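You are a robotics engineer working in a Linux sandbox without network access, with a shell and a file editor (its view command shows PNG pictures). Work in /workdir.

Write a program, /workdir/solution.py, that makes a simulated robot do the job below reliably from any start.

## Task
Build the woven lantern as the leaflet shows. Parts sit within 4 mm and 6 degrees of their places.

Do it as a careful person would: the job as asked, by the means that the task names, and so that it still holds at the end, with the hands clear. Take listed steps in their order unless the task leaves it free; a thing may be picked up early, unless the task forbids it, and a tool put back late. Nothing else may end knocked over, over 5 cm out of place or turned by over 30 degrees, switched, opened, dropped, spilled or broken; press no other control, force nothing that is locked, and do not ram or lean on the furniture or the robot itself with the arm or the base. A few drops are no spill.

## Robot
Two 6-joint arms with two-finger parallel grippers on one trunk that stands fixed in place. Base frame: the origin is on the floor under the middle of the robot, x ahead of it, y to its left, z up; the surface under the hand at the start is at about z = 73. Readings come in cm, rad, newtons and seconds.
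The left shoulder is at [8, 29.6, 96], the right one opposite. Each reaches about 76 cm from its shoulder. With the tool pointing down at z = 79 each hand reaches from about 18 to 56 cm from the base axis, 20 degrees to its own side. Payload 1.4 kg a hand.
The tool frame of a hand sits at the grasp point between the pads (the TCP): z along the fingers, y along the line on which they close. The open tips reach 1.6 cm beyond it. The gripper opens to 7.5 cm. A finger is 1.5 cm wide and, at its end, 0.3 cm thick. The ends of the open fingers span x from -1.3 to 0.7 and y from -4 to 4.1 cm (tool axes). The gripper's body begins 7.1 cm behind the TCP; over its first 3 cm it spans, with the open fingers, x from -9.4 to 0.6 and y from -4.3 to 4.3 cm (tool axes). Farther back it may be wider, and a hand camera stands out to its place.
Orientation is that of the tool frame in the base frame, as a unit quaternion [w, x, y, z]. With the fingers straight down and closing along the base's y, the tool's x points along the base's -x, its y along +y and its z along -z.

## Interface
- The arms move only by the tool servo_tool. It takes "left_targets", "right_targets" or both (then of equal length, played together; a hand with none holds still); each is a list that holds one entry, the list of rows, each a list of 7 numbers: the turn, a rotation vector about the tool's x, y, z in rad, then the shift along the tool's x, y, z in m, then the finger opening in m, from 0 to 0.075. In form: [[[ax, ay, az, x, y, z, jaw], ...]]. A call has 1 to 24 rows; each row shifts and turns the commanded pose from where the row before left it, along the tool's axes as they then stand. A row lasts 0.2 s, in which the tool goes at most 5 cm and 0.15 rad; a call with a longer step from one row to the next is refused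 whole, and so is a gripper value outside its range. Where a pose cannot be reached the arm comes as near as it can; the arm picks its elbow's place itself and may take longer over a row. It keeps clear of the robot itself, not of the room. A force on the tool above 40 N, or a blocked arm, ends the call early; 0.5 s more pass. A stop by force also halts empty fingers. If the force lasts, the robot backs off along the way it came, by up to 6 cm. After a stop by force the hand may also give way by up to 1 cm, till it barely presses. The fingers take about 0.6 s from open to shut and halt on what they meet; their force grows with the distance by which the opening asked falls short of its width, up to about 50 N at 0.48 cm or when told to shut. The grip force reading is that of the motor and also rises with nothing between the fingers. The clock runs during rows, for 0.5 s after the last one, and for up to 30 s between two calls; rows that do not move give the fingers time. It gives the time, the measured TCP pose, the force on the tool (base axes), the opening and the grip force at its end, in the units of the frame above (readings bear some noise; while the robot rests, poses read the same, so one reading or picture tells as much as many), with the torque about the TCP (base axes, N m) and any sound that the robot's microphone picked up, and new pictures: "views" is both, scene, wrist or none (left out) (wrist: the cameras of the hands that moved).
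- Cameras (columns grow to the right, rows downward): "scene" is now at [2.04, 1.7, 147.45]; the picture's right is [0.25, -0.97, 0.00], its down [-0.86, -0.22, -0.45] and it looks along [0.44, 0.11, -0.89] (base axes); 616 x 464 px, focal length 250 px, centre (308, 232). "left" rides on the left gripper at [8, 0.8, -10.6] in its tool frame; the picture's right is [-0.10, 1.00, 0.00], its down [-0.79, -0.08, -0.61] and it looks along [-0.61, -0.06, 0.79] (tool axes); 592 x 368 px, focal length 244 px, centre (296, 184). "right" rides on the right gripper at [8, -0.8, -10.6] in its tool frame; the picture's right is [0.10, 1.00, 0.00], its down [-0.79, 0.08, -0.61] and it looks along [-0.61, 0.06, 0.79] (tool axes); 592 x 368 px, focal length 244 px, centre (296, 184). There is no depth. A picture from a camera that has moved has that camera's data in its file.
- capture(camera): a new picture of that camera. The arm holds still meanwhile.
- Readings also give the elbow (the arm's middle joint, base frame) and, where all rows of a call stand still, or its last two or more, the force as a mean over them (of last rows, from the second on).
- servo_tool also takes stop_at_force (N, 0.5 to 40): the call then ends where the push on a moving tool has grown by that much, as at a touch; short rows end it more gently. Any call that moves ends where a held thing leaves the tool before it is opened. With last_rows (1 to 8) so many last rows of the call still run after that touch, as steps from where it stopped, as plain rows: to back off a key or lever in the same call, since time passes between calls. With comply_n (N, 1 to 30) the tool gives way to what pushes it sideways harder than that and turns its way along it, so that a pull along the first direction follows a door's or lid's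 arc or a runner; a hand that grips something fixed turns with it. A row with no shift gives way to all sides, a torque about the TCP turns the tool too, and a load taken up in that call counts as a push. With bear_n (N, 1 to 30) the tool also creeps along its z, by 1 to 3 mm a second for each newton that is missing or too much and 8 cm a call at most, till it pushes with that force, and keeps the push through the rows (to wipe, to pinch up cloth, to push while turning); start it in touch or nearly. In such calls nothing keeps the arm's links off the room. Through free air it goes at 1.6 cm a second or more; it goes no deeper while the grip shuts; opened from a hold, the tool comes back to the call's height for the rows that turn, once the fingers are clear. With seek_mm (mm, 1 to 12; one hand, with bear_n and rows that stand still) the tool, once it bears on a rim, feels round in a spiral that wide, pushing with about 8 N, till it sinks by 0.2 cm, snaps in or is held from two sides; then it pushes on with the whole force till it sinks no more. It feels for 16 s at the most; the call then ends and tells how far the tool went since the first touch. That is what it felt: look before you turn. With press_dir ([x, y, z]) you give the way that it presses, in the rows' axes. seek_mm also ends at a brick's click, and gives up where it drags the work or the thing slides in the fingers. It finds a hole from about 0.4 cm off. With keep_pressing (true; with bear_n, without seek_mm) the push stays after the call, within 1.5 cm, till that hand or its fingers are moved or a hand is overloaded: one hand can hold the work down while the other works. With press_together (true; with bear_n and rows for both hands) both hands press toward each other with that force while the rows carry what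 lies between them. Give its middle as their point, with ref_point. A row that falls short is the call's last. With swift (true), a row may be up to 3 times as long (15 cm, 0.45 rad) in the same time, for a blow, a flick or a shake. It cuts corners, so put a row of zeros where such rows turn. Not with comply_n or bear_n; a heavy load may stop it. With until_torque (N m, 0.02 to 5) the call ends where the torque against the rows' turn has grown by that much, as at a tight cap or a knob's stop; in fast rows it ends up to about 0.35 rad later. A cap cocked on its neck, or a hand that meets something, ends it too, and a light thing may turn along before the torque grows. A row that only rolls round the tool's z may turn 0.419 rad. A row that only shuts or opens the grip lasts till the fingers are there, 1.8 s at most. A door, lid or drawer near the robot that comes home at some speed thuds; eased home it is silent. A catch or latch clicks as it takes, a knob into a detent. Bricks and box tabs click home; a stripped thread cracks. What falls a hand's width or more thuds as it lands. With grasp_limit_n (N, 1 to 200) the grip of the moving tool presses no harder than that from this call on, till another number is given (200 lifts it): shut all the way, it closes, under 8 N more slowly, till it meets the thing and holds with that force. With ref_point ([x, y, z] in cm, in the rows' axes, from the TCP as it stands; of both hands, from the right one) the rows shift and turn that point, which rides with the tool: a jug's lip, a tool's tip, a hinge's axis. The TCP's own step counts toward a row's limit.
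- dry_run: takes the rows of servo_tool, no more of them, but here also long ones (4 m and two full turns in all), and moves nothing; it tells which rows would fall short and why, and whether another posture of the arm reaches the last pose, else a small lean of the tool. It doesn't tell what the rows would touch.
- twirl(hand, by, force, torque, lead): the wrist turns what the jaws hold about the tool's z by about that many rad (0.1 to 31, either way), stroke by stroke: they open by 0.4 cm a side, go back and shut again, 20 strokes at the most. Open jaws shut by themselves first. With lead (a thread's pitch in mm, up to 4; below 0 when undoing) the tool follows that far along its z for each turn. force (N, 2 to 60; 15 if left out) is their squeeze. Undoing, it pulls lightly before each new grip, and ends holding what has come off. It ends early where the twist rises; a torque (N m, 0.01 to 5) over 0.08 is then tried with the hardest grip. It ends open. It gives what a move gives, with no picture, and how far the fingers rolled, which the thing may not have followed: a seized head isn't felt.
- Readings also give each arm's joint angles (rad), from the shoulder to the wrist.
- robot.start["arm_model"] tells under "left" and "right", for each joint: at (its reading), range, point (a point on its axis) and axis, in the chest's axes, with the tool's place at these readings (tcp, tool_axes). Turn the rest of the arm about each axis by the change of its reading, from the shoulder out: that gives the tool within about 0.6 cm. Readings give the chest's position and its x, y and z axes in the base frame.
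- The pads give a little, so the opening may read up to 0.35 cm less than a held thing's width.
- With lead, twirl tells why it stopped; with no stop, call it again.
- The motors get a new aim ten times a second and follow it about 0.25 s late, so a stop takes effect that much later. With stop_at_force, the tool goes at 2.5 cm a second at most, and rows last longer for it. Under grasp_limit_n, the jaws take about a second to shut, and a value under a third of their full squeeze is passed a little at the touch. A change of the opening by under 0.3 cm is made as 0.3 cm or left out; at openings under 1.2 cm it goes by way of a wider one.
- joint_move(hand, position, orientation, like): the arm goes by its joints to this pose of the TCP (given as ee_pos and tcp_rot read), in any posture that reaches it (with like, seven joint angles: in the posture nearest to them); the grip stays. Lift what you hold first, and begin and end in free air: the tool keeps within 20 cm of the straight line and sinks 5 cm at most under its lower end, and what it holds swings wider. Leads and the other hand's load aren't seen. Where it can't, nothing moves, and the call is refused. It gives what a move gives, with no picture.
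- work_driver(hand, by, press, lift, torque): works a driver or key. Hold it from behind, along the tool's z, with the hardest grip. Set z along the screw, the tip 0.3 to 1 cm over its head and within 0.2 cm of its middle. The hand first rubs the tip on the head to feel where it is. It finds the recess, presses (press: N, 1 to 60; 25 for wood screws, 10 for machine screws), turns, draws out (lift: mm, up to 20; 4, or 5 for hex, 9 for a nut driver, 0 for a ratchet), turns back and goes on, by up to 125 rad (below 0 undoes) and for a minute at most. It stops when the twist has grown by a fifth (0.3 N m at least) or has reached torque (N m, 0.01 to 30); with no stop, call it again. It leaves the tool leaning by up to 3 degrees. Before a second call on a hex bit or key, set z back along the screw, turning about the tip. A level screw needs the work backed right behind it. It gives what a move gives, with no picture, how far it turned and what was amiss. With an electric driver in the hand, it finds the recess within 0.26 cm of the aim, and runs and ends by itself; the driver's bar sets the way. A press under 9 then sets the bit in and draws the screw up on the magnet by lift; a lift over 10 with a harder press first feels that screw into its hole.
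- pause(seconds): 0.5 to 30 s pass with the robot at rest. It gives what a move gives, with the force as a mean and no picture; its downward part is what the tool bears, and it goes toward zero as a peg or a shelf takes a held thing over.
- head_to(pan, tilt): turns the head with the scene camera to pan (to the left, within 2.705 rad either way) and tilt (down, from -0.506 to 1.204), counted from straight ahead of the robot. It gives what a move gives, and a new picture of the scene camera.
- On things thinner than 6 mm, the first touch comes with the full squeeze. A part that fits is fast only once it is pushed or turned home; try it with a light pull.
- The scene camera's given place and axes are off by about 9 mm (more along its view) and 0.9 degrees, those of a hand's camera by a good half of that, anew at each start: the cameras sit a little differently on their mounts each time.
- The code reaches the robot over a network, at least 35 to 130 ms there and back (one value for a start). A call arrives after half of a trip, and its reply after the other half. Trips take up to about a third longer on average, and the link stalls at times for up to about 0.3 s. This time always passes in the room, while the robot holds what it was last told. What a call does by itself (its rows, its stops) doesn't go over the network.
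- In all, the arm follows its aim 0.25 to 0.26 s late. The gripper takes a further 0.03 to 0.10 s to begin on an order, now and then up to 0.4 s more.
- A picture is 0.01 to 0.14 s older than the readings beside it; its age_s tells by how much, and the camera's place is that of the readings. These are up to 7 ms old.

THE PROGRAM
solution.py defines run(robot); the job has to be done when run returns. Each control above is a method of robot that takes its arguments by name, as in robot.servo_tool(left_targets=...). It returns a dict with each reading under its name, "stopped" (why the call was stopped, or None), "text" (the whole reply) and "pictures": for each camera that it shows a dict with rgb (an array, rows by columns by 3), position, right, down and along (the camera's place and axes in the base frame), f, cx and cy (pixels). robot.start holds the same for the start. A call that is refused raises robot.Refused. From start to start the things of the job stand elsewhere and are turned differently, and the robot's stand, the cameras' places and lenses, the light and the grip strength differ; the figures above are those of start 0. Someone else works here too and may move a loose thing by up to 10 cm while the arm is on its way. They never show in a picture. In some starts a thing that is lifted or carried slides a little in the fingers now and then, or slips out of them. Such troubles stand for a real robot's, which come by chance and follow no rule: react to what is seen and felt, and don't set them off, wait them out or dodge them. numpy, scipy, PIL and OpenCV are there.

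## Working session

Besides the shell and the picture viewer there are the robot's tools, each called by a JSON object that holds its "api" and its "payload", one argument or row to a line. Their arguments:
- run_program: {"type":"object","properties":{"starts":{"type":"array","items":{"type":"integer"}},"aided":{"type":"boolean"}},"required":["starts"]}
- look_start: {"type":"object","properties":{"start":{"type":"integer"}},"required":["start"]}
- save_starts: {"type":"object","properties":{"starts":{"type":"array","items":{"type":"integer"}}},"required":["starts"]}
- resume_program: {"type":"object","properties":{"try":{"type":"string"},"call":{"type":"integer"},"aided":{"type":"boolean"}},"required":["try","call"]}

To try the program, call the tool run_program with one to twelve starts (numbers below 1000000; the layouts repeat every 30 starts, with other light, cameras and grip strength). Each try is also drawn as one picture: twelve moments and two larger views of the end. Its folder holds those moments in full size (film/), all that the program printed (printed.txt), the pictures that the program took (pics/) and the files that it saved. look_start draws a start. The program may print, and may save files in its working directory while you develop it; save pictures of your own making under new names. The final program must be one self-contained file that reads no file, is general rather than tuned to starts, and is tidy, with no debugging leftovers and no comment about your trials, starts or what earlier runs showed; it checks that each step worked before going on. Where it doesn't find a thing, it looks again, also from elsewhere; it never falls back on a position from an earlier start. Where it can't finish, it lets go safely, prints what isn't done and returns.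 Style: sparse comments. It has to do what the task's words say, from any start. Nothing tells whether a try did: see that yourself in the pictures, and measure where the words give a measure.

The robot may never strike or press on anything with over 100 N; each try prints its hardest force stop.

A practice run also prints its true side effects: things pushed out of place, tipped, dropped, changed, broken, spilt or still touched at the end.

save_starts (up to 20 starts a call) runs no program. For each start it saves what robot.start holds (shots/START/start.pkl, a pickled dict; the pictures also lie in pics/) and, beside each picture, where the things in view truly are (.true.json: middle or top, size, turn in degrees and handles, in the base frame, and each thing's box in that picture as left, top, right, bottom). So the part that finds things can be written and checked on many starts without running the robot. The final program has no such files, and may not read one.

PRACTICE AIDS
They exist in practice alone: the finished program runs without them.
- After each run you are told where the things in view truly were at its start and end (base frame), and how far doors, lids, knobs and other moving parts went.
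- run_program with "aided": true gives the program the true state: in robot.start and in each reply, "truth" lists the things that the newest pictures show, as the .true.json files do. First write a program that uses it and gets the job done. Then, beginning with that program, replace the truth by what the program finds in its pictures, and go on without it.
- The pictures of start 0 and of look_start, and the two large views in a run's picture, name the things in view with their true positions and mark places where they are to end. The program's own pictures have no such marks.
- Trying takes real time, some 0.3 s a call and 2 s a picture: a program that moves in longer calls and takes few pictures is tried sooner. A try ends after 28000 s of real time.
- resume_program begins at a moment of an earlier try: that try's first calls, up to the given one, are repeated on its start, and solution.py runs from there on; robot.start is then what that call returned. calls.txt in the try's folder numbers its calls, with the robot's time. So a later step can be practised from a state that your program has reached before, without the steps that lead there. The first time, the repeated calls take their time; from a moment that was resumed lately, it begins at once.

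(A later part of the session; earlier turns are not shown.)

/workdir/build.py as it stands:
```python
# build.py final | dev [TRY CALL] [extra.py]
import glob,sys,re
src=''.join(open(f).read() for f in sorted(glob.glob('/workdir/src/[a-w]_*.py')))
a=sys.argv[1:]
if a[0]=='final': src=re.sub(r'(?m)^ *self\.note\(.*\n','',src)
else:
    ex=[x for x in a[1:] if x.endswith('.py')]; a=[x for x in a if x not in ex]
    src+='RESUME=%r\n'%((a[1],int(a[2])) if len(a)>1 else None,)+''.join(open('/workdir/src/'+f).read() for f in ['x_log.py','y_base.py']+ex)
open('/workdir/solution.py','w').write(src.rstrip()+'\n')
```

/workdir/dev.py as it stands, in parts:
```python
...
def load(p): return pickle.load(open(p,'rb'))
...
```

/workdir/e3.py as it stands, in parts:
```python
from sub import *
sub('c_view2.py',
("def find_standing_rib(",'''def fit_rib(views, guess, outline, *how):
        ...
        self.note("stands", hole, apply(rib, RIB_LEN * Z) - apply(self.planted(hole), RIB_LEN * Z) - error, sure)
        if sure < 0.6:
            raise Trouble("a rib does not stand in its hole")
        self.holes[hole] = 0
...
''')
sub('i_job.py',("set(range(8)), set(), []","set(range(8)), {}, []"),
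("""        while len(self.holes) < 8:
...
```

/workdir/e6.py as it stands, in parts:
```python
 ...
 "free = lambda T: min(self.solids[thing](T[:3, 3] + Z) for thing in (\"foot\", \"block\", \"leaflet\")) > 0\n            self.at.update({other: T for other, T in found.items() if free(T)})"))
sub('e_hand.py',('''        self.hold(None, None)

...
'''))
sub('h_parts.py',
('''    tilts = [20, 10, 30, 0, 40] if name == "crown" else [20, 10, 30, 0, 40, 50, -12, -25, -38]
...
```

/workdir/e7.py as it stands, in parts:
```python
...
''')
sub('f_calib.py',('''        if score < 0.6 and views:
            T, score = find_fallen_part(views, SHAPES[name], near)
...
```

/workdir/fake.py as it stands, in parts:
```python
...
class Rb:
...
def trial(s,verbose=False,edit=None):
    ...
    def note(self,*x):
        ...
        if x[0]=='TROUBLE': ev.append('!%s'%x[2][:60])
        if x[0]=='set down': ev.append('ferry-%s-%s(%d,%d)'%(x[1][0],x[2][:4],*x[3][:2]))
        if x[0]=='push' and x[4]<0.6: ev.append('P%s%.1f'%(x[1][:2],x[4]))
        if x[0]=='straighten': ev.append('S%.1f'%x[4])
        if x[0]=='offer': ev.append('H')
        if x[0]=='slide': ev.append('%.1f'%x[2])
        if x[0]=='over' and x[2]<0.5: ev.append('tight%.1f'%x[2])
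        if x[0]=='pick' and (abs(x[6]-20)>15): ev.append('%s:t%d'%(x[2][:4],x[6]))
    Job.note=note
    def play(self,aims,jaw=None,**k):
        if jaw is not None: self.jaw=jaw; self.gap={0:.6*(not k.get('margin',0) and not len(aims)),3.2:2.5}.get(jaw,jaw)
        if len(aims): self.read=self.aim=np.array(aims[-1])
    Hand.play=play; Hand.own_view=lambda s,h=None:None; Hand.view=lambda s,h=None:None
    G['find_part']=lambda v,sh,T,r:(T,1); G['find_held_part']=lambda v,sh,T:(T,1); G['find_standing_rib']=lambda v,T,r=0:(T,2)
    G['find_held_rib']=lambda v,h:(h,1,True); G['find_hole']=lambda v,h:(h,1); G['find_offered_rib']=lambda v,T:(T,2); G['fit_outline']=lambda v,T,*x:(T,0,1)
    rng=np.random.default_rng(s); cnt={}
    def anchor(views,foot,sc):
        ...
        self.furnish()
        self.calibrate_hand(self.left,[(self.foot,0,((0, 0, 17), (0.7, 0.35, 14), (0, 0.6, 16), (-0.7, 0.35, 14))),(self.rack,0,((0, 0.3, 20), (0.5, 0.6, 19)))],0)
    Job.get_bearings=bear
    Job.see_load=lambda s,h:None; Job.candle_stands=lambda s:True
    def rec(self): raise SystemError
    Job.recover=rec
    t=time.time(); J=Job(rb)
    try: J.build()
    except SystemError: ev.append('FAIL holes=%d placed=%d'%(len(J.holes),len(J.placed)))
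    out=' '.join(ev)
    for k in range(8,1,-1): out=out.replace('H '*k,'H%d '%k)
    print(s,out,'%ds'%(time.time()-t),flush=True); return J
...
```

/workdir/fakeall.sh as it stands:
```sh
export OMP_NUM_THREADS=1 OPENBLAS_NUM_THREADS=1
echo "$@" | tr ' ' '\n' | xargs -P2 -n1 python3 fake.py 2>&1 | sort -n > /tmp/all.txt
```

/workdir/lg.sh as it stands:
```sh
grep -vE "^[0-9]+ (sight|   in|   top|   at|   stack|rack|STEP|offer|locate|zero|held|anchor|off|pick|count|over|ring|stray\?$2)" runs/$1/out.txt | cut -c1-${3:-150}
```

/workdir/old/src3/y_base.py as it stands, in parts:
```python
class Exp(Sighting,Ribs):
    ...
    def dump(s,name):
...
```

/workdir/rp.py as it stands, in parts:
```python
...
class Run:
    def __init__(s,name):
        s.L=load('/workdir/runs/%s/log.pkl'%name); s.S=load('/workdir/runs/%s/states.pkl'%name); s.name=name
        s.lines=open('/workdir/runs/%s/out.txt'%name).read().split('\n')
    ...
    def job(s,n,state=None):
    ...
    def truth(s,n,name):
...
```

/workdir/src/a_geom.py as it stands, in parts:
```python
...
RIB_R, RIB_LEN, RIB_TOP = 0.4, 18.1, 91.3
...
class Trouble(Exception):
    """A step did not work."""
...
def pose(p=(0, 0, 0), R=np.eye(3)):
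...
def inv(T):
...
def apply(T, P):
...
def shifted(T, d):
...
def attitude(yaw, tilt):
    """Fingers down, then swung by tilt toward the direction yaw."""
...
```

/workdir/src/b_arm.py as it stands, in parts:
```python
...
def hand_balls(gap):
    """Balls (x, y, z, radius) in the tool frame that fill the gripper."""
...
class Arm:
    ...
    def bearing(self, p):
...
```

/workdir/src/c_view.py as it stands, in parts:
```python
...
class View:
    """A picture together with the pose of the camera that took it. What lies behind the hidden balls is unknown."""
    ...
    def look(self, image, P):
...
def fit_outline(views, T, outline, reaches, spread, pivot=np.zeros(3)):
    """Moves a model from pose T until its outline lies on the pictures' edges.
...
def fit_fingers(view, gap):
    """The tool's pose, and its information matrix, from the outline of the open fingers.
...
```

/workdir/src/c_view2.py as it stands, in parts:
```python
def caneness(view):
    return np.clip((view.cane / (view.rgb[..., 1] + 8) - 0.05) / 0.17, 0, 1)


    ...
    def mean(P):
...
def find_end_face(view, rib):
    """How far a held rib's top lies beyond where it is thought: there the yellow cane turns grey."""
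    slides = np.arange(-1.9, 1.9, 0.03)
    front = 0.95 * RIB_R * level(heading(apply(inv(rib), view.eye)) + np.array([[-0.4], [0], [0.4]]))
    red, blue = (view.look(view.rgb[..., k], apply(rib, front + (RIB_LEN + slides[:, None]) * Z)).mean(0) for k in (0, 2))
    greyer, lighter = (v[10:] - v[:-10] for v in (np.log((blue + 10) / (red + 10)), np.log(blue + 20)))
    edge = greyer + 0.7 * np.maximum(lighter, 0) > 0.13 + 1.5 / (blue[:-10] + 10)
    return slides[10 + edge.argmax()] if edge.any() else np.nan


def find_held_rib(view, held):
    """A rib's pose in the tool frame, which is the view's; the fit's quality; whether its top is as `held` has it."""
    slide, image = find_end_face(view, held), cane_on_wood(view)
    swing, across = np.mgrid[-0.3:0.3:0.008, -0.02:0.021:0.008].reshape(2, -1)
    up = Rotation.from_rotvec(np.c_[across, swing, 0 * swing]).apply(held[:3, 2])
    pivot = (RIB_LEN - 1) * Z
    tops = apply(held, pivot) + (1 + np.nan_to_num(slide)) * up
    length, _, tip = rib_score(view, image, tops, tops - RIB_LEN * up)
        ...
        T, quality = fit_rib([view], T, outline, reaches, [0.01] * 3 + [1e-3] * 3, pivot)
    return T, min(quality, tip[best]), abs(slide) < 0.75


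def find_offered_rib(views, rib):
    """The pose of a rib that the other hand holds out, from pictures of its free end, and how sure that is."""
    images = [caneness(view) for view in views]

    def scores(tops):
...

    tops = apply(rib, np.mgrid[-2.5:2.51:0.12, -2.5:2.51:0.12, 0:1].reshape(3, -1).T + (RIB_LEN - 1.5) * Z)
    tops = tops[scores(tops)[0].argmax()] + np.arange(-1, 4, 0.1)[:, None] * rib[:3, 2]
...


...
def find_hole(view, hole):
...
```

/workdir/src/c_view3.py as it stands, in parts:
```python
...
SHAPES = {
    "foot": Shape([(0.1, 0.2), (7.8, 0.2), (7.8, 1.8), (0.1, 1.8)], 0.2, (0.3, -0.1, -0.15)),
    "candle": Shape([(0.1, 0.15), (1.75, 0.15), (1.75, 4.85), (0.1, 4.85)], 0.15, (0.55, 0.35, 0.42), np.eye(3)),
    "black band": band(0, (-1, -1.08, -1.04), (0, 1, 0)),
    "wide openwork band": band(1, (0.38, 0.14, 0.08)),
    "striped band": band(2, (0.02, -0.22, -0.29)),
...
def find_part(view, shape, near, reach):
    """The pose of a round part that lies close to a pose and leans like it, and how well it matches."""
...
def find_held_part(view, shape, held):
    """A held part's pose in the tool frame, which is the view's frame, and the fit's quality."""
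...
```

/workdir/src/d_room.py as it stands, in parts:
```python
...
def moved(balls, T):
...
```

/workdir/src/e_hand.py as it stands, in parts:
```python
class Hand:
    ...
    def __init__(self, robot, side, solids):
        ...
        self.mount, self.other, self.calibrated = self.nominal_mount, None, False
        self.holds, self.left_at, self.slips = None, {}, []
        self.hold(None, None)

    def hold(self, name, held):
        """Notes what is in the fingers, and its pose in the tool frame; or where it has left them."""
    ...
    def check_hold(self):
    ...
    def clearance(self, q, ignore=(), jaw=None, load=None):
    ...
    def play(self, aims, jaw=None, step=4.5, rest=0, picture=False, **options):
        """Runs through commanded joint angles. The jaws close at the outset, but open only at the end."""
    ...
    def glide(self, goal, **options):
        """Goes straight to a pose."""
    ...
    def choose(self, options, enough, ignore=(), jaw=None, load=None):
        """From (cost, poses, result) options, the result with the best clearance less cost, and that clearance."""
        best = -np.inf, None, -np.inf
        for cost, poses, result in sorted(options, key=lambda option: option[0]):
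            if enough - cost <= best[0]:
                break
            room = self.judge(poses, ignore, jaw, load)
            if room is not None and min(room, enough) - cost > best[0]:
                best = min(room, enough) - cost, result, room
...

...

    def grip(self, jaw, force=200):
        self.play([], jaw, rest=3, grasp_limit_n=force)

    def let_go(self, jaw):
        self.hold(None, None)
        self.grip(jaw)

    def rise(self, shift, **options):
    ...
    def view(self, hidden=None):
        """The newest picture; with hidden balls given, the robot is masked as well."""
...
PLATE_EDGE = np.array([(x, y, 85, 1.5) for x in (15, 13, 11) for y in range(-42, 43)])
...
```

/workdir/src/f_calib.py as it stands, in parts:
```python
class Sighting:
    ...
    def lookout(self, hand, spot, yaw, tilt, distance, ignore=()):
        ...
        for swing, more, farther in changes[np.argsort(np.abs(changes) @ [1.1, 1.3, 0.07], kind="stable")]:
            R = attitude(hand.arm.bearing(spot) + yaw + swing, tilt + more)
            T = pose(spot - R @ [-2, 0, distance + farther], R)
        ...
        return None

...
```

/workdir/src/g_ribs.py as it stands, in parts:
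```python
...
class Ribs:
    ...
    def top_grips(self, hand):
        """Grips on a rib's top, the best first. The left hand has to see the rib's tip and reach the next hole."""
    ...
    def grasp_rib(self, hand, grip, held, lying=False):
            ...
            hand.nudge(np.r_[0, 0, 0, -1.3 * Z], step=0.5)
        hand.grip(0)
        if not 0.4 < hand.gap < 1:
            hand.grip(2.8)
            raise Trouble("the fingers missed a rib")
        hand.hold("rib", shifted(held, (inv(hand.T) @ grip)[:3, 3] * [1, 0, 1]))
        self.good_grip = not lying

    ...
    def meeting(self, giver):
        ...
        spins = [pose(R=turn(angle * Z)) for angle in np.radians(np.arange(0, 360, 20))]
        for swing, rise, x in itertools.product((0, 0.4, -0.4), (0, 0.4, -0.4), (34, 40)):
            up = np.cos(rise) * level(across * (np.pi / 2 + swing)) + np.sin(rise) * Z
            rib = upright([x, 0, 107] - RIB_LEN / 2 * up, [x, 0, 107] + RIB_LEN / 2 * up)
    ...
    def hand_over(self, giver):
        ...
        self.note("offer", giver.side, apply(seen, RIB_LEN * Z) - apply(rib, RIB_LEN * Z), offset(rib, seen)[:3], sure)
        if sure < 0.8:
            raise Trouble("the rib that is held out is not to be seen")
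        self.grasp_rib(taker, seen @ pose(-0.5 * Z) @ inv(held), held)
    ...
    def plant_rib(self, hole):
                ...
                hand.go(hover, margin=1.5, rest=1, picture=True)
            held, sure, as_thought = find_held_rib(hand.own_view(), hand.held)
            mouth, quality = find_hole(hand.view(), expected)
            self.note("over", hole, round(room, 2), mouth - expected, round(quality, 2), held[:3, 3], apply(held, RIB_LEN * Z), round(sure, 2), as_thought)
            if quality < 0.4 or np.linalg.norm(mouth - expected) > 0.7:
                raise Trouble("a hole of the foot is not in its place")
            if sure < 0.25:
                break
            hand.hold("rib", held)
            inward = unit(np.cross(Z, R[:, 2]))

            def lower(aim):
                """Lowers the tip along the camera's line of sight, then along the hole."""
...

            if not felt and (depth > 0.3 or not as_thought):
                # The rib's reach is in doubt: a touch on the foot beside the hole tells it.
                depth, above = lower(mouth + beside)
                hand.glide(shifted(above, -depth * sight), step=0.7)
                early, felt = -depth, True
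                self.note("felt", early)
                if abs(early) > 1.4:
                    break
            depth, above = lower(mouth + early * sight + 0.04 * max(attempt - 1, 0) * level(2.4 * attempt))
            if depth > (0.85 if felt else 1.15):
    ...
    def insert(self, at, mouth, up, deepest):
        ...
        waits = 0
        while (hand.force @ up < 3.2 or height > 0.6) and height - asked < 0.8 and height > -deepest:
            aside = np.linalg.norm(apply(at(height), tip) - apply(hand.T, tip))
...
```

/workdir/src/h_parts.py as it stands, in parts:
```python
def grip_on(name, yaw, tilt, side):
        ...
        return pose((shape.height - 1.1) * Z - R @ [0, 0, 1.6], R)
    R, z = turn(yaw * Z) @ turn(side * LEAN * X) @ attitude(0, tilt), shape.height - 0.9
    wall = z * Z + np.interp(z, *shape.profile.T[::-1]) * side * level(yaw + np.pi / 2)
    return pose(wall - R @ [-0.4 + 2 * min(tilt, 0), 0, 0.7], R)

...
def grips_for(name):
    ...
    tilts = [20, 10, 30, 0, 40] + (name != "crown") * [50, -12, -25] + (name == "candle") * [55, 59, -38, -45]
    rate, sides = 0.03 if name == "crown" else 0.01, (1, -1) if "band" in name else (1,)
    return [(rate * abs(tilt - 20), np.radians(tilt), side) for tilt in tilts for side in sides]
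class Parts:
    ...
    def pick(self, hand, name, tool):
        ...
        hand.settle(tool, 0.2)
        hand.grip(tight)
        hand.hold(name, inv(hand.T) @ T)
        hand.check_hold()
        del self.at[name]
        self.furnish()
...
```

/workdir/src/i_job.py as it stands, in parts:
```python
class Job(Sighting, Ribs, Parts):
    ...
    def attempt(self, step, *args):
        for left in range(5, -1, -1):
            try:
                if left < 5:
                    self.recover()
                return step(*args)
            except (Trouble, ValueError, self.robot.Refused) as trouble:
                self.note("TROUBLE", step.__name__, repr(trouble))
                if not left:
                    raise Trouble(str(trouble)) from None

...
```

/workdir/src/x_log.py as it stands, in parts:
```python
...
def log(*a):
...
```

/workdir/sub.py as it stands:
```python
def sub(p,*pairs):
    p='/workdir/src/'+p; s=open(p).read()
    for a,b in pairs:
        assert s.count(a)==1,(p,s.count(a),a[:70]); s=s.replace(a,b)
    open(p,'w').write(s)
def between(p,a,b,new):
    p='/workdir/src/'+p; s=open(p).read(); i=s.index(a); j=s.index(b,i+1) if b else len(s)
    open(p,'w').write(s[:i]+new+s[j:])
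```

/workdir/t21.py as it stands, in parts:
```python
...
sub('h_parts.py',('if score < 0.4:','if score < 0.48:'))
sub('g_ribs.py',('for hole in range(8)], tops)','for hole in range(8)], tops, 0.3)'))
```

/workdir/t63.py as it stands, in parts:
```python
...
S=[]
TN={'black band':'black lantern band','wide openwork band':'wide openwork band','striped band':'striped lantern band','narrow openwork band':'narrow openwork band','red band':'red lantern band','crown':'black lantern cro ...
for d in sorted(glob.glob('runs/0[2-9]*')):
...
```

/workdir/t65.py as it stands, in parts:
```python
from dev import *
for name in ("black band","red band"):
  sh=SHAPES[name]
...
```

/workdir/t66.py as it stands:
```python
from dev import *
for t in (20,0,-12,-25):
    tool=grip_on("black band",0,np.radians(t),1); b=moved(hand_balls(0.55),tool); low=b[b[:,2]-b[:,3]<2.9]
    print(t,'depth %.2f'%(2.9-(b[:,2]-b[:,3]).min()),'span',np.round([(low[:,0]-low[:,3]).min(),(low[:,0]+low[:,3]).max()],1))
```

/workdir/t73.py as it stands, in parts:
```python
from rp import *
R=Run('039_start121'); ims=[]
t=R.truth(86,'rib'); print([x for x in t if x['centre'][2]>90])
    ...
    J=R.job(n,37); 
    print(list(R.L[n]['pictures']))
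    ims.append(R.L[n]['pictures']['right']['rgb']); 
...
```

View /workdir/pics/a.png

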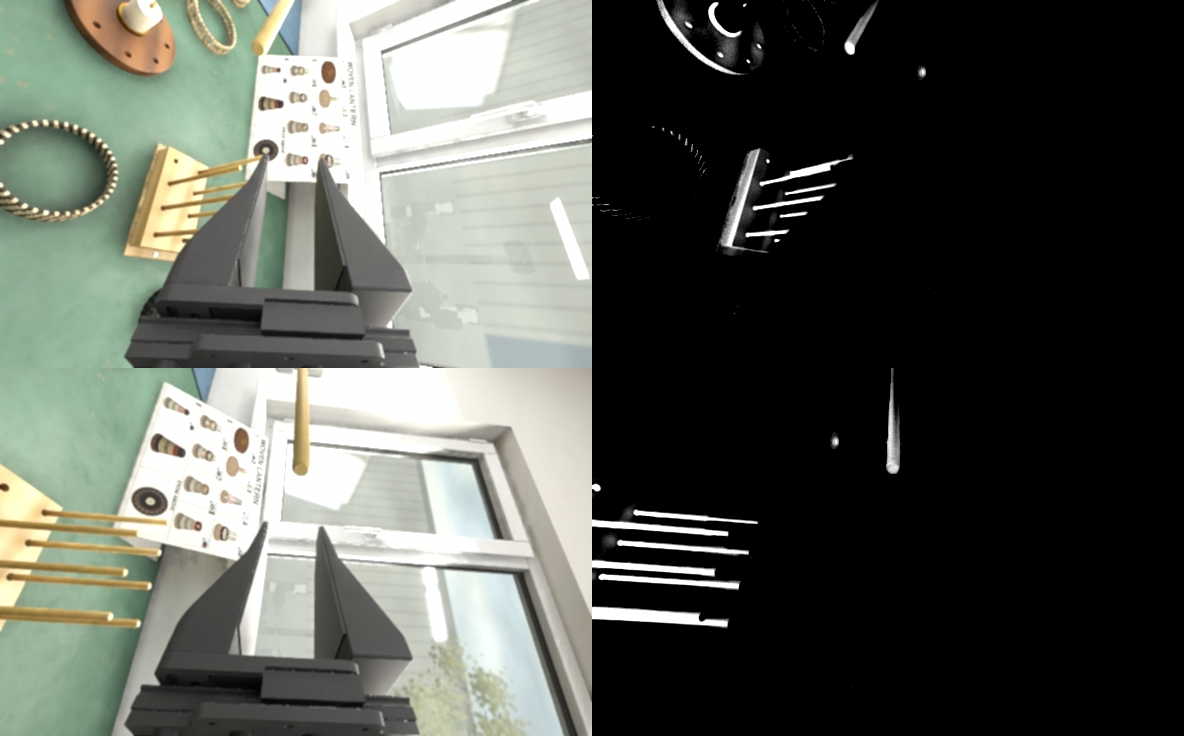

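```bash
cd /workdir; cat > t74.py <<'E'
from rp import *
import os
D=[]
for name in sorted(os.listdir('runs')):
    if name<'026' or name[:3] in('030','033','034','035') or not os.path.exists('runs/%s/states.pkl'%name): continue
    R=Run(name)
    for l in R.lines:
        w=l.split()
        if len(w)>2 and w[1]=='offer':
            n=int(w[0]); later=[k for k in R.S if k>n]
            if not later and name!='039_start121': continue
            side='left' if w[2]=='right' else 'right'; V=[]
            for m in (n-1,n):
                J=R.job(m,min(later) if later else None); h=getattr(J,side)
                if not later: h.arm.zero=np.radians([-0.09,-0.12,0.34,-0.43,2.39,0.67]); h.arm.shift=np.array([.03,.34,.41]); h.mount=inv(fit_fingers(View(R.L[0]['pictures'][side],h.nominal_mount),7.5)[0])@h.nominal_mount
                V.append((R.L[m]['pictures'][side],h.T@h.mount,h.table))
            if len(J.holes)==8: J.holes.pop(0)
            D.append(dict(name='%s:%d%s'%(name.replace('_start','.'),n,side[0]),V=V,rib=h.T@J.top_grips(h)[0]@pose(-3.5*Z)))
pickle.dump(D,open('offer.pkl','wb')); print(len(D))
E
python3 t74.py
cat > t75.py <<'E'
from dev import *
import dev
D=load('offer.pkl'); G=dev.__dict__; old=caneness
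def warm(view): return np.clip(np.minimum(view.tint@np.float32([1,0,-1])*2.5-1.0, view.tint@np.float32([0,1,-1])*5+0.45),0,1)
res={}
for nm,f in (('old',old),('wood',cane_on_wood),('warm',warm)):
    G['caneness']=f; res[nm]=[]
    for d in D:
        T,s=find_offered_rib([View(*v) for v in d['V']],d['rib']); res[nm].append((apply(T,RIB_LEN*Z),s))
    s=np.array([r[1] for r in res[nm]]); dd=np.array([r[0]-o[0] for r,o in zip(res[nm],res['old'])])
    print(nm,np.percentile(s,[0,5,25,50]).round(2),[(D[i]['name'],np.round(dd[i],2)) for i in range(len(D)) if np.abs(dd[i]).max()>.2],[D[i]['name'] for i in np.argsort(s)[:5]])
for d in D[::6]+D[-1:]:
    v=View(*d['V'][1]); G['caneness']=old; T,_=find_offered_rib([View(*x) for x in d['V']],d['rib']); P=apply(T,np.array([0,0,RIB_LEN-3.])+np.array([[0,0,0],[1.5,0,0],[0,1.5,0]]))
    t=v.look(v.tint,P); print(d['name'],d['V'][1][2].round(),'rgb',v.look(v.rgb,P[0][None]).round(),'R-B',(t[:,0]-t[:,2]).round(2),'G-B',(t[:,1]-t[:,2]).round(2))
E
python3 t75.py
```

```text
73
old [0.74 0.79 1.37 1.56] [] ['039.121:93r', '039.121:100r', '039.121:86r', '039.121:107r', '039.121:114r']
wood [0.94 0.99 1.62 1.75] [('026.39:248l', array([-0.01,  0.2 ,  0.02])), ('026.39:300l', array([0.  , 0.2 , 0.03])), ('026.48:298l', array([ 0.01,  0.38, -0.  ])), ('027.44:166l', array([-0.03,  0.2 ,  0.02])), ('027.83:158l', array([ 0.04,  0.3 , -0.02])), ('027.83:361l', array([0.  , 0.38, 0.01])), ('031.66:308l', array([ 0.01,  0.4 , -0.01])), ('032.74:360l', array([-0.2 ,  0.57,  0.  ])), ('032.74:437l', array([-0.28,  0.64,  0.  ])), ('036.104:258l', array([-0.22,  0.57, -0.  ])), ('036.104:298l', array([-0.24,  0.56, -0.01])), ('037.113:268l', array([ 0.01,  0.2 , -0.01])), ('039.121:93r', array([ 0.33, -0.15,  0.05])), ('039.121:100r', array([-0.35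, -0.39, -0.03])), ('039.121:107r', array([ 0.32, -0.03,  0.06])), ('039.121:114r', array([-2.15,  0.56, -0.29]))] ['039.121:107r', '039.121:100r', '039.121:93r', '039.121:86r', '039.121:114r']
warm [0.51 0.54 1.04 1.24] [('026.48:264l', array([-0.  , -0.3 ,  0.02])), ('027.44:136l', array([ 0. ,  0.2, -0. ])), ('027.83:217l', array([-0.01,  0.2 ,  0.02])), ('031.66:241l', array([ 0.07, -0.2 , -0.04])), ('031.66:275l', array([-0.02,  0.4 ,  0.01])), ('031.66:308l', array([ 0.01,  0.3 , -0.01])), ('032.74:437l', array([-0.25,  0.55,  0.  ])), ('036.104:187l', array([ 0.31, -0.52,  0.04])), ('036.91:100l', array([-0.  , -0.2 ,  0.03])), ('036.91:139l', array([ 0.02, -0.2 , -0.02])), ('037.113:178l', array([-0.03, -0.21,  0.02])), ('038.89:111r', array([-0.04,  0.4 ,  0.  ])), ('039.121:107r', array([0.26, 0.08, 0.05]))] ['039.121:93r', '039.121:100r', '039.121:86r', '039.121:107r', '039.121:114r']
026.39:70l [124. 153. 131.] rgb [[197. 161.  91.]] R-B [0.79 0.83 0.01] G-B [0.4  0.42 0.04]
026.39:300l [124. 153. 131.] rgb [[211. 177. 111.]] R-B [ 0.68  0.75 -0.01] G-B [0.31 0.36 0.01]
026.48:264l [140. 166. 141.] rgb [[221. 181. 109.]] R-B [0.69 0.71 0.11] G-B [ 0.33  0.34 -0.08]
027.44:263l [119. 147. 129.] rgb [[227. 198. 130.]] R-B [ 0.61  0.62 -0.01] G-B [0.27 0.27 0.  ]
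027.83:285l [130. 157. 131.] rgb [[186. 153.  89.]] R-B [0.72 0.71 0.11] G-B [ 0.35  0.33 -0.09]
031.66:177l [116. 134. 113.] rgb [[205. 159.  90.]] R-B [0.78 0.8  0.01] G-B [0.39 0.41 0.04]
032.74:95r [136. 162. 137.] rgb [[158. 130.  80.]] R-B [0.66 0.7  0.01] G-B [ 0.3   0.33 -0.16]
036.104:138l [114. 145. 128.] rgb [[86. 72. 39.]] R-B [0.85 0.81 0.01] G-B [ 0.45  0.39 -0.12]
036.91:100l [133. 164. 141.] rgb [[201. 166.  96.]] R-B [ 0.77  0.78 -0.  ] G-B [0.38 0.39 0.01]
037.113:45l [140. 175. 154.] rgb [[153. 127.  74.]] R-B [0.79 0.76 0.11] G-B [ 0.39  0.37 -0.08]
037.113:311l [140. 175. 154.] rgb [[194. 167. 106.]] R-B [0.68 0.64 0.1 ] G-B [ 0.32  0.3  -0.1 ]
038.69:265l [140. 175. 156.] rgb [[211. 184. 122.]] R-B [0.64 0.64 0.02] G-B [0.29 0.3  0.  ]
039.121:114r [171. 208. 177.] rgb [[197. 170. 114.]] R-B [0.56 0.64 0.05] G-B [ 0.23  0.29 -0.14]
039.121:114r [171. 208. 177.] rgb [[197. 170. 114.]] R-B [0.56 0.64 0.05] G-B [ 0.23  0.29 -0.14]
```

```bash
cd /workdir; cat > q.py <<'E'
from sub import *
sub('c_view2.py',
("""def caneness(view):
    return np.clip((view.cane / (view.rgb[..., 1] + 8) - 0.05) / 0.17, 0, 1)
""","""def caneness(view, least=0.05):
    return np.clip((view.cane / (view.rgb[..., 1] + 8) - least) / 0.17, 0, 1)
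"""),
("    images = [caneness(view) for view in views]\n","    images = [caneness(view, 0) for view in views]\n"),
("there the yellow cane turns grey.","there the shaded cane turns greyer or brighter."),
("""    greyer, lighter = (v[10:] - v[:-10] for v in (np.log((blue + 10) / (red + 10)), np.log(blue + 20)))
    edge = greyer + 0.7 * np.maximum(lighter, 0) > 0.13 + 1.5 / (blue[:-10] + 10)
""","""    greyer, bluer, brighter = (np.log(v[10:] / v[:-10]) for v in ((blue + 10) / (red + 10), blue + 20, red + 20))
    edge = np.maximum(greyer + 0.7 * np.maximum(bluer, 0), 1.2 * brighter) > 0.13 + 1.5 / (blue[:-10] + 10)
"""),
("the fit's quality; whether its top is as `held` has it.","the fit's quality; how far it has slid from `held`."),
("    return T, min(quality, tip[best]), abs(slide) < 0.75\n","    return T, min(quality, tip[best]), slide\n"))
sub('g_ribs.py',
("        if sure < 0.8:\n            raise Trouble(\"the rib that","        if sure < 0.6:\n            raise Trouble(\"the rib that"),
("held, sure, as_thought = find_held_rib","held, sure, slide = find_held_rib"),
("round(sure, 2), as_thought)","round(sure, 2), round(slide, 2))"),
("""            if not felt and (depth > 0.3 or not as_thought):
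                # The rib's reach is in doubt: a touch on the foot beside the hole tells it.
                depth, above = lower(mouth + beside)
                hand.glide(shifted(above, -depth * sight), step=0.7)
                early, felt = -depth, True
                self.note("felt", early)
                if abs(early) > 1.4:
                    break
""","""            if not felt and (depth > 0.3 or not abs(slide) < 0.75):
                # The rib's reach is in doubt: a touch on the foot beside the hole tells it.
                early = np.fmax(slide, 0)
                depth, above = lower(mouth + beside + early * sight)
                hand.glide(shifted(above, -depth * sight), step=0.7)
                early, felt = early - depth, True
                self.note("felt", early)
                if abs(early) > 1.4:
                    break
"""),
("        while (hand.force @ up < 3.2 or height > 0.6) and","        while hand.force @ up < (3.2 if height < 0.6 else 7) and"))
E
python3 q.py; sed -i 's/G\[.find_held_rib.\]=lambda v,h:(h,1,True)/G["find_held_rib"]=lambda v,h:(h,1,0)/; s/    Job.note=note/    Job.note=Hand.note=note/' fake.py; sed -i 's/^Job.note=note/Job.note=Hand.note=note/' src/y_base.py
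cat > t75.py <<'E'
from dev import *
import dev
D=load('offer.pkl'); G=dev.__dict__; old=caneness
res={}
for nm,f in (('old',lambda v,l:old(v)),('soft',old)):
    G['caneness']=f; res[nm]=[]
    for d in D:
        T,s=find_offered_rib([View(*v) for v in d['V']],d['rib']); res[nm].append((apply(T,RIB_LEN*Z),s))
    s=np.array([r[1] for r in res[nm]]); dd=np.array([r[0]-o[0] for r,o in zip(res[nm],res['old'])])
    print(nm,np.percentile(s,[0,5,25,50]).round(2),[(D[i]['name'],np.round(dd[i],2)) for i in range(len(D)) if np.abs(dd[i]).max()>.2],[D[i]['name'] for i in np.argsort(s)[:5]])
E
python3 t75.py; grep -h "   in " runs/03[6-8]*/out.txt runs/039_start89/out.txt | awk '{h=$4; f=$NF; if (h>0.6 && f>3) print}' | head -20; cat runs/03[1-9]*/out.txt | grep " rack " | awk '{print $NF}' | sort -n | head -24 | cut -c1-4 | tr '\n' ' '
```

```text
old [0.74 0.79 1.37 1.56] [] ['039.121:93r', '039.121:100r', '039.121:86r', '039.121:107r', '039.121:114r']
soft [0.94 0.95 1.59 1.72] [('026.39:177l', array([-0.02,  0.2 ,  0.01])), ('026.39:300l', array([0.  , 0.2 , 0.03])), ('027.44:166l', array([-0.03,  0.2 ,  0.02])), ('031.66:308l', array([ 0.01,  0.4 , -0.01])), ('032.74:360l', array([-0.12,  0.39,  0.  ])), ('032.74:437l', array([-0.28,  0.64,  0.  ])), ('036.104:258l', array([-0.15,  0.49, -0.  ])), ('036.104:298l', array([-0.24,  0.56, -0.01])), ('039.121:107r', array([ 0.32, -0.03,  0.06]))] ['039.121:93r', '039.121:100r', '039.121:86r', '039.121:107r', '039.121:114r']
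-0.0 -0.0 -0.0 -0.0 -0.0 -0.0 -0.0 -0.0 -0.0 -0.0 -0.0 -0.0 0.0 0.0 0.0 0.0 0.0 0.0 0.0 0.0 0.0 0.0 0.0 0.0 
```

```bash
cd /workdir; sed -i 's/(3.2 if height < 0.6 else 7)/(3.2 if height < 0.6 else 5.5)/' src/g_ribs.py; cat > t76.py <<'E'
from rp import *
import os
D=[]
for name in sorted(os.listdir('runs')):
    if name<'026' or name[:3] in('033','034','035') or not os.path.exists('runs/%s/states.pkl'%name): continue
    R=Run(name); L=[l for l in R.lines if len(l.split())>2]
    for i,l in enumerate(L):
        w=l.split()
        if w[1]!='pick': continue
        n=int(w[0]); side=w[2]; part=[p for p in SHAPES if l.split(None,3)[3].startswith(p)][0]
        nxt=[x for x in L[i+1:i+4] if x.split()[1]=='held']
        loc=[x for x in L[:i] if x.split()[1]=='locate'][-1]
        if not nxt and name!='039_start89' or loc.split()[2]!=side: continue
        m=int(nxt[0].split()[0]) if nxt else None; later=[k for k in R.S if k>n]; st=min(later) if later else None
        g=lambda k: getattr(R.job(k,st),side)
        mk=lambda h,k:(R.L[k]['pictures'][side],h.T@h.mount,h.table,np.vstack([PLATE_EDGE,moved(hand_balls(h.gap),h.T)]))
        t=[t for t in R.truth(n,{'black band':'black lantern band','wide openwork band':'wide','striped band':'striped','narrow openwork band':'narrow','red band':'red lantern','crown':'crown','candle':'candle'}[part])][0]
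        if t.get('tilt',0)>2: continue
        k=int(loc.split()[0]); d=dict(name='%s:%d %s'%(name.replace('_start','.'),n,part[:5]),part=part,true=pose([*t['centre'][:2],73]),loc=mk(g(k),k),pick=mk(g(n),n),tilt=float(w[-1]))
        if m and m-n<9: h=g(m); d.update(gripT=g(m-1).T,own=(R.L[m]['pictures'][side],h.mount,h.table,np.vstack([moved(hand_balls(h.gap),pose())])))
        D.append(d)
pickle.dump(D,open('pick.pkl','wb')); print(len(D))
E
python3 t76.py; cat > t77.py <<'E'
from dev import *
D=load('pick.pkl'); out=[]
for d in D:
    sh=SHAPES[d['part']]; v1,v2=View(*d['loc']),View(*d['pick'])
    T1,_=find_part(v1,sh,d['true'],4); T2,_=find_part(v2,sh,T1,2)
    def free(v,T):
        for sp in ((5,3,3,2),(3,2,2)): T,I,q=fit_outline([v],T,sh.outline,sp,[0.012]*3+[1,1,1])
        return T,q
    (F1,q1),(F2,q2)=free(v1,T1),free(v2,T2)
    s='%-18s t%3d z: %.2f %.2f | free %.2f %.2f q %.2f %.2f'%(d['name'],d['tilt'],T1[2,3]-73,T2[2,3]-73,F1[2,3]-73,F2[2,3]-73,q1,q2)
    if 'own' in d:
        held,q=find_held_part(View(*d['own']),sh,inv(d['gripT'])@T2); tip=np.array([-.4,0,.7])
        z=lambda H: apply(inv(H),tip)[2]
        e=(z(held)-z(inv(d['gripT'])@T2),z(held)-z(inv(d['gripT'])@F2)); s+=' | grip z %.2f err %.2f free %.2f'%(z(held),*e); out.append((sh.radius>4.9,*e))
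    if len(sys.argv)>1 or abs(F2[2,3]-T2[2,3])>.25: print(s)
o=np.array(out); print(o[o[:,0]>0].mean(0),o[o[:,0]>0].std(0),o[o[:,0]==0].mean(0),o[o[:,0]==0].std(0))
E
python3 t77.py
```

```text
90
[ 1.   -0.04 -0.04] [0.   0.11 0.14] [0.   0.02 0.02] [0.   0.11 0.12]
```

```bash
cd /workdir; python3 t77.py v | grep -E "039.89|black|t 4|t 5" | cut -c1-140
```

```text
026.39:398 black   t 19 z: -0.08 -0.02 | free -0.10 -0.01 q 0.87 0.69 | grip z 1.91 err -0.03 free 0.07
026.48:356 black   t 48 z: -0.48 -0.55 | free -0.55 -0.48 q 0.76 0.70 | grip z 2.24 err -0.25 free -0.10
026.48:373 wide    t 48 z: -0.02 -0.21 | free 0.02 -0.21 q 0.78 0.44 | grip z 1.86 err -0.16 free -0.07
027.44:291 black   t-37 z: 0.03 0.05 | free 0.00 -0.00 q 0.90 0.79 | grip z 2.75 err 0.02 free -0.26
027.83:393 black   t 19 z: -0.16 -0.05 | free -0.19 -0.06 q 0.88 0.79 | grip z 2.06 err -0.02 free -0.09
029.50:260 black   t 48 z: 0.01 0.13 | free 0.01 0.19 q 0.88 0.81 | grip z 1.61 err -0.28 free -0.02
029.59:251 black   t 19 z: 0.39 0.41 | free 0.38 0.40 q 0.89 0.74 | grip z 1.75 err -0.08 free -0.17
031.66:369 black   t 19 z: 0.04 0.04 | free 0.01 0.03 q 0.91 0.74 | grip z 1.96 err 0.04 free -0.13
032.61:11 candl    t 50 z: -0.21 -0.19 | free -0.22 -0.19 q 0.95 0.97 | grip z 2.98 err -0.35 free -0.35
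036.104:363 black  t-37 z: -0.06 -0.11 | free -0.09 -0.25 q 0.77 0.60 | grip z 2.49 err -0.31 free -0.75
036.91:14 candl    t 50 z: -0.13 -0.34 | free -0.12 -0.34 q 0.96 0.98 | grip z 3.35 err 0.05 free 0.05
037.100:12 candl   t 40 z: 0.07 0.05 | free 0.08 0.05 q 0.99 0.97 | grip z 3.27 err -0.04 free -0.04
037.100:327 black  t 19 z: 0.02 0.19 | free 0.01 0.09 q 0.89 0.61 | grip z 2.38 err 0.34 free 0.37
037.113:395 black  t 48 z: -0.18 -0.03 | free -0.21 0.09 q 0.89 0.92 | grip z 1.81 err -0.22 free -0.27
038.69:294 black   t 39 z: -0.05 0.01 | free -0.07 0.02 q 0.87 0.68 | grip z 1.68 err -0.27 free -0.17
039.121:14 candl   t 50 z: -0.30 -0.52 | free -0.33 -0.52 q 0.95 0.98 | grip z 3.41 err 0.09 free 0.09
039.89:13 candl    t  0 z: 0.03 -0.02 | free -0.01 -0.06 q 0.98 0.98 | grip z 3.33 err 0.05 free 0.01
039.89:244 black   t 48 z: 0.35 0.49 | free 0.36 0.52 q 0.89 0.68
```

```bash
cd /workdir; grep -n "\.grip(" src/[a-i]*.py | cut -c1-110; cat > q.py <<'E'
from sub import *
sub('h_parts.py',
("shape.height - 0.9\n","shape.height - 0.8\n"),
("[-0.4 + 2 * min(tilt, 0), 0, 0.7], R)","[np.interp(tilt, (-0.45, 0, 0.9), (-1.3, -0.55, 0.15)), 0, 0.85], R)"),
("""    rate, sides = 0.03 if name == "crown" else 0.01, (1, -1) if "band" in name else (1,)""",
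"""    rate, sides = {"candle": 0.01, "crown": 0.03}.get(name, 0.015), (1, -1) if "band" in name else (1,)"""),
("        hand.grip(tight)\n        hand.hold(name, inv(hand.T) @ T)\n        hand.check_hold()\n","        hand.seize(tight)\n        hand.hold(name, inv(hand.T) @ T)\n"))
sub('g_ribs.py',
("""        hand.grip(0)
        if not 0.4 < hand.gap < 1:
            hand.grip(2.8)
            raise Trouble("the fingers missed a rib")
""","""        hand.seize(0, 1)
"""),
("""        for swing, rise, x in itertools.product((0, 0.4, -0.4), (0, 0.4, -0.4), (34, 40)):
""","""        ways = list(itertools.product((0, 0.4, -0.4), (0, 0.4, -0.4), (34, 40)))
        for swing, rise, x in np.roll(ways, -giver.retries, 0):
"""))
sub('e_hand.py',
("""    def grip(self, jaw, force=200):
        self.play([], jaw, rest=3, grasp_limit_n=force)

    def let_go(self, jaw):
        self.hold(None, None)
        self.grip(jaw)
""","""    def seize(self, jaw, most=5):
        \"\"\"Moves the fingers till they meet something before the given opening; if that fails, they go back.\"\"\"
        before = self.jaw
        try:
            self.play([], jaw, rest=3)
            if not 0.3 < abs(self.gap - jaw) < most:
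                raise Trouble("the fingers have missed")
        except Trouble:
            self.let_go(before)
            raise

    def let_go(self, jaw):
        self.hold(None, None)
        self.play([], jaw, rest=3)
"""),
("self.holds, self.left_at, self.slips = None, {}, []","self.holds, self.left_at, self.slips, self.retries = None, {}, [], 0"),
("""        \"\"\"From (cost, poses, result) options, the result with the best clearance less cost, and that clearance.\"\"\"
        best = -np.inf, None, -np.inf
""","""        \"\"\"From (cost, poses, result) options, the result with the best clearance less cost, and that clearance.

        The costs are shaken up for each retry, so that what has failed is tried in another way.
        \"\"\"
        best, random = (-np.inf, None, -np.inf), np.random.default_rng(self.retries)
        options = [(cost + 0.25 * random.random() * (self.retries > 1), *rest) for cost, *rest in options]
"""))
sub('f_calib.py',("R = attitude(hand.arm.bearing(spot) + yaw + swing, tilt + more)","R = attitude(hand.arm.bearing(spot) + yaw + swing + 0.3 * np.sin(2 * hand.retries), tilt + more)"))
sub('i_job.py',
("""        for left in range(5, -1, -1):
            try:
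                if left < 5:
""","""        for retries in range(6):
            self.left.retries = self.right.retries = retries
            try:
                if retries:
"""),
("                if not left:\n","                if retries == 5:\n"))
E
python3 q.py; python3 t66.py; python3 t65.py | cut -c1-40; grep -h " held " runs/03*/out.txt | awk '{for(i=3;i<=NF;i++) if($i ~ /^[0-9.]+$/){print $3,$i; break}}' | sort | uniq | awk '{a[$1]=a[$1]" "$2} END{for(k in a) print k,a[k]}'
```

```text
src/e_hand.py:177:        self.grip(jaw)
src/g_ribs.py:87:        hand.grip(0)
src/g_ribs.py:89:            hand.grip(2.8)
src/h_parts.py:130:        hand.grip(tight)
20 depth 1.77 span [-1.4  1. ]
0 depth 1.54 span [-1.2  1.4]
-12 depth 1.48 span [-1.6  2. ]
-25 depth 1.24 span [-2.   1.8]
black 50 3.0: 1.04/1.02 | 2.4: 0.79/0.73
black 40 3.0: 1.12/1.00 | 2.4: 0.83/0.71
black 30 3.0: 1.14/0.99 | 2.4: 0.86/0.69
black 20 3.0: 1.16/0.97 | 2.4: 0.87/0.67
black 0 3.0: 1.10/0.94 | 2.4: 0.82/0.67 
black -12 3.0: 1.01/0.88 | 2.4: 0.74/0.6
black -25 3.0: 0.45/0.45 | 2.4: 0.46/0.4
black -38 3.0: -0.67/-0.67 | 2.4: -0.57/
red b 50 3.0: 0.82/0.82 | 2.4: 0.60/0.60
red b 40 3.0: 0.98/0.98 | 2.4: 0.74/0.71
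red b 30 3.0: 1.04/0.98 | 2.4: 0.77/0.69
red b 20 3.0: 1.09/0.95 | 2.4: 0.81/0.66
red b 0 3.0: 0.88/0.88 | 2.4: 0.68/0.61 
red b -12 3.0: 0.74/0.74 | 2.4: 0.57/0.4
red b -25 3.0: 0.24/0.24 | 2.4: 0.23/0.2
red b -38 3.0: -0.58/-0.58 | 2.4: -0.57/
crown  2.23 2.28 2.38 2.39 2.61
narrow  0.49 0.51
red  0.53 0.55
striped  0.46 0.49 0.51
wide  0.48 0.49
candle  3.55 3.65 3.66 3.67
servo_tool  1 9
black  0.4 0.42 0.44 0.47 0.48 0.53
```

```bash
cd /workdir; cat > q.py <<'E'
from sub import *
sub('g_ribs.py',
("""            if sure < 0.25:
                break
            hand.hold("rib", held)
""","""            if sure < 0.25:
                break
"""),
("""            mouth, quality = find_hole(hand.view(), expected)
""","""            hand.hold("rib", held)
            mouth, quality = find_hole(hand.view(), expected)
"""))
sub('c_view2.py',("np.mgrid[-2.5:2.51:0.12, -2.5:2.51:0.12, 0:1]","np.mgrid[-3.3:3.3:0.12, -3.3:3.3:0.12, 0:1]"))
E
python3 q.py; python3 t75.py | cut -c1-60; sed -i 's/self.gap={0:.6\*(not k.get(.margin.,0) and not len(aims)),3.2:2.5}/self.gap={0:.6*(not k.get("margin",0) and not len(aims)),3.2:2.5}/' fake.py; bash fakeall.sh 29 1; cat /tmp/all.txt; python3 build.py dev
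```

```text
old [0.73 0.79 1.36 1.53] [] ['039.121:93r', '039.121:100r',
soft [0.88 0.95 1.6  1.73] [('026.39:70l', array([-0.02,  0.
1 cand:t50 H3 tight0.5 H tight0.5 H tight0.4 9.0 V(19/32/37,-72/32/37) 7.4 5.2 3.2 1.4 S1.8 S1.8 S1.8 S1.9 S1.9 S2.0 S2.0 S1.8 ferry-r-crow(33,-1) 0.2 54s
29 cand:t0 H 9.0 V(24/32/37,-66/32/37) 7.2 5.0 3.0 1.6 S2.0 S1.9 S1.9 S1.9 S1.9 S1.8 S1.8 S1.8 crow:t40 ferry-r-crow(30,-1) 0.2 56s
```

```bash
cd /workdir; cat > q.py <<'E'
from sub import *
sub('i_job.py',
("except (Trouble, ValueError, self.robot.Refused) as trouble:","except Exception as trouble:"),
("repr(trouble))","repr(trouble), '' if isinstance(trouble, Trouble) else __import__('traceback').format_exc())"))
E
python3 q.py; sed -i 's/    def rec(self): raise SystemError/    def rec(self): raise KeyboardInterrupt/; s/    except SystemError:/    except KeyboardInterrupt:/' fake.py; python3 build.py dev
```

```text
(no output)
```

{"api": "run_program", "payload": {
  "starts": [149,151],
  "aided": true
}}

```text
start 149: the program ran to its end; ended at 1096 s after 562 calls; force stops 0; side effects: none; picture: runs/040_start149/film.png
truly, at the start (base frame, cm): drilled lantern foot middle [44.3, 16.9, 74.5], turned -50.0 degrees; battery candle middle [28.8, 23.5, 76.3], turned -90.0 degrees; cane rib middle [40.5, 3.3, 82.5], turned 90.0 degrees; cane rib middle [40.5, -0.9, 82.5], turned 90.0 degrees; cane rib middle [40.5, -5.1, 82.5], turned 90.0 degrees; cane rib middle [40.5, -9.3, 82.5], turned 90.0 degrees; cane rib middle [45.5, 3.3, 82.5], turned 90.0 degrees; cane rib middle [45.5, -0.9, 82.5], turned 90.0 degrees; cane rib middle [45.5, -5.1, 82.5], turned 90.0 degrees; cane rib middle [45.5, -9.3, 82.5], turned 90.0 degrees; black lantern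 band middle [27.6, 56.5, 74.5], turned -114.0 degrees; wide openwork band middle [43.4, 37.4, 74.5], turned -8.0 degrees; striped lantern band middle [30.3, -25.5, 74.5], turned 170.0 degrees; narrow openwork band middle [53.2, 58.8, 74.5], turned -99.0 degrees; red lantern band middle [26.0, 38.1, 74.5], turned 171.0 degrees; black lantern crown middle [66.5, -5.6, 74.3], turned 86.0 degrees
truly, at the end (base frame, cm): drilled lantern foot middle [44.3, 16.9, 74.5], turned -50.0 degrees; battery candle middle [44.3, 16.9, 78.5], turned -91.0 degrees; cane rib middle [48.8, 16.4, 82.5], turned 98.0 degrees; cane rib middle [47.2, 13.3, 82.5], turned 129.0 degrees; cane rib middle [44.0, 12.3, 82.5], turned 115.0 degrees; cane rib middle [41.4, 20.4, 82.5], turned 119.0 degrees; black lantern band middle [44.4, 16.8, 76.6], turned -180.0 degrees; wide openwork band middle [44.3, 16.8, 79.5], turned -39.0 degrees; striped lantern band middle [44.3, 16.7, 82.4], turned -142.0 degrees; narrow openwork band middle [44.2, 17.0, 85.3], turned -149.0 degrees; red lantern band middle [44.4, 16.9, 88.2], turned 94.0 degrees; black lantern crown middle [44.4, 16.7, 91.0], turned 170.0 degrees; cream inner hoop middle [26.8, -54.5, 73.7], turned -90.0 degrees; red-rayed woven tray middle [39.0, -75.0, 76.1], turned -90.0 degrees
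The lantern is built.

start 151: the program ran to its end; ended at 1126 s after 496 calls; force stops 0; side effects: none; picture: runs/040_start151/film.png
truly, at the start (base frame, cm): drilled lantern foot middle [32.6, 18.0, 74.5], turned 102.0 degrees; battery candle middle [60.2, -5.9, 76.3], turned -19.0 degrees; cane rib middle [45.5, -1.7, 82.5], turned 90.0 degrees; cane rib middle [45.5, -5.9, 82.5], turned 90.0 degrees; cane rib middle [45.5, -10.1, 82.5], turned 90.0 degrees; cane rib middle [45.5, -14.3, 82.5], turned 90.0 degrees; cane rib middle [50.5, -1.7, 82.5], turned 90.0 degrees; cane rib middle [50.5, -5.9, 82.5], turned 90.0 degrees; cane rib middle [50.5, -10.1, 82.5], turned 90.0 degrees; cane rib middle [50.5, -14.3, 82.5], turned 90.0 degrees; black lantern band middle [30.9, 56.0, 74.5], turned 62.0 degrees; wide openwork band middle [46.7, 36.7, 74.5], turned -89.0 degrees; striped lantern band middle [32.7, -8.8, 74.5], turned -103.0 degrees; narrow openwork band middle [49.7, 57.6, 74.5], turned -85.0 degrees; red lantern band middle [31.2, 36.7, 74.5], turned -165.0 degrees; black lantern crown middle [53.0, -25.8, 74.3], turned 101.0 degrees
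truly, at the end (base frame, cm): drilled lantern foot middle [32.6, 18.0, 74.5], turned 102.0 degrees; battery candle middle [32.7, 18.0, 78.5], turned 12.0 degrees; cane rib middle [36.4, 15.5, 82.5], turned 136.0 degrees; cane rib middle [33.5, 13.5, 82.5], turned -37.0 degrees; cane rib middle [37.1, 19.0, 82.5], turned -23.0 degrees; cane rib middle [28.8, 20.5, 82.5], turned -26.0 degrees; cane rib middle [31.7, 22.5, 82.5], turned -24.0 degrees; black lantern band middle [32.6, 18.1, 76.6], turned -9.0 degrees; wide openwork band middle [32.6, 18.1, 79.5], turned -121.0 degrees; striped lantern band middle [32.8, 18.0, 82.4], turned -71.0 degrees; narrow openwork band middle [32.7, 17.9, 85.3], turned -146.0 degrees; red lantern band middle [32.8, 18.0, 88.2], turned 159.0 degrees; black lantern crown middle [32.7, 18.0, 91.0], turned 171.0 degrees; cream inner hoop middle [31.8, -59.5, 73.7], turned -90.0 degrees
The lantern is built.
```

```bash
cd /workdir; for r in 040_start149 040_start151; do bash lg.sh $r '|survey' | head -40; echo; done; python3 tf.py 040_start149 040_start151 | cut -c1-140 | head -20
```

```text
11 bearings [44.03 16.   75.  ] [43.15 -4.27 76.45] [ 0.03 -1.2   0.  ] ['candle', 'crown', 'narrow openwork band', 'wide openwork band', 'striped ban
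31 candle [0.   0.02 0.09] 0.65
282 TROUBLE add_ring Trouble('the black band is not under the hand') 
288 foot [-0.    0.    0.    0.05 -0.04 -0.11] 0.5625
299 slide black band 9.2
  # 302 servo_tool None ['heard: thud']
312 slide wide openwork band 7.2
328 slide striped band 5.6
333 push striped band [-0.33 -0.94] 0.15 1.02
348 slide narrow openwork band 3.4
362 slide red band 1.6
370 straighten 0 1 0.0 1.91
381 straighten 1 -1 0.0 2.05
389 straighten 2 -1 0.0 2.03
400 straighten 4 1 0.0 1.79
409 straighten 6 1 0.0 1.89
420 straighten 7 1 0.0 1.9
434 straighten 0 1 0.3 1.92
447 straighten 4 1 0.3 1.82
460 straighten 5 1 0.0 1.87
474 straighten 0 1 0.6 1.92
486 straighten 0 1 0.9 1.84
499 straighten 0 -1 0.0 1.91
518 TROUBLE add_ring Trouble('the fingers have missed') 
525 foot [-0.02 -0.01 -0.05  0.06  0.16  0.01] 0.33482142857142855
536 set down right crown [30. -1. 73.]
551 slide crown 0.2

9 bearings [32.78 18.26 75.  ] [48.24 -7.8  76.45] [-0.82  1.46  0.  ] ['wide openwork band', 'narrow openwork band', 'crown', 'red band', 'striped ba
32 candle [ 0.03 -0.12  0.27] 0.84
341 slide black band 9.6
354 slide wide openwork band 7.8
365 slide striped band 5.4
381 slide narrow openwork band 3.6
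394 slide red band 2.0
402 straighten 2 -1 0.0 1.86
414 straighten 4 1 0.0 1.81
425 straighten 6 -1 0.0 2.02
434 straighten 7 1 0.0 2.1
450 TROUBLE add_ring Trouble('the crown is not under the hand') 
457 foot [ 0.07  0.01  0.06  0.14 -0.14  0.34] 0.26339285714285715
469 set down right crown [33. -1. 73.]
484 slide crown 0.2

040_start149
040_start151
  255 left force [1.0, -2.7, 10.2] ['255    in -1.83 -1.5 [-0.1   0.17  0.03] 10.5']
```

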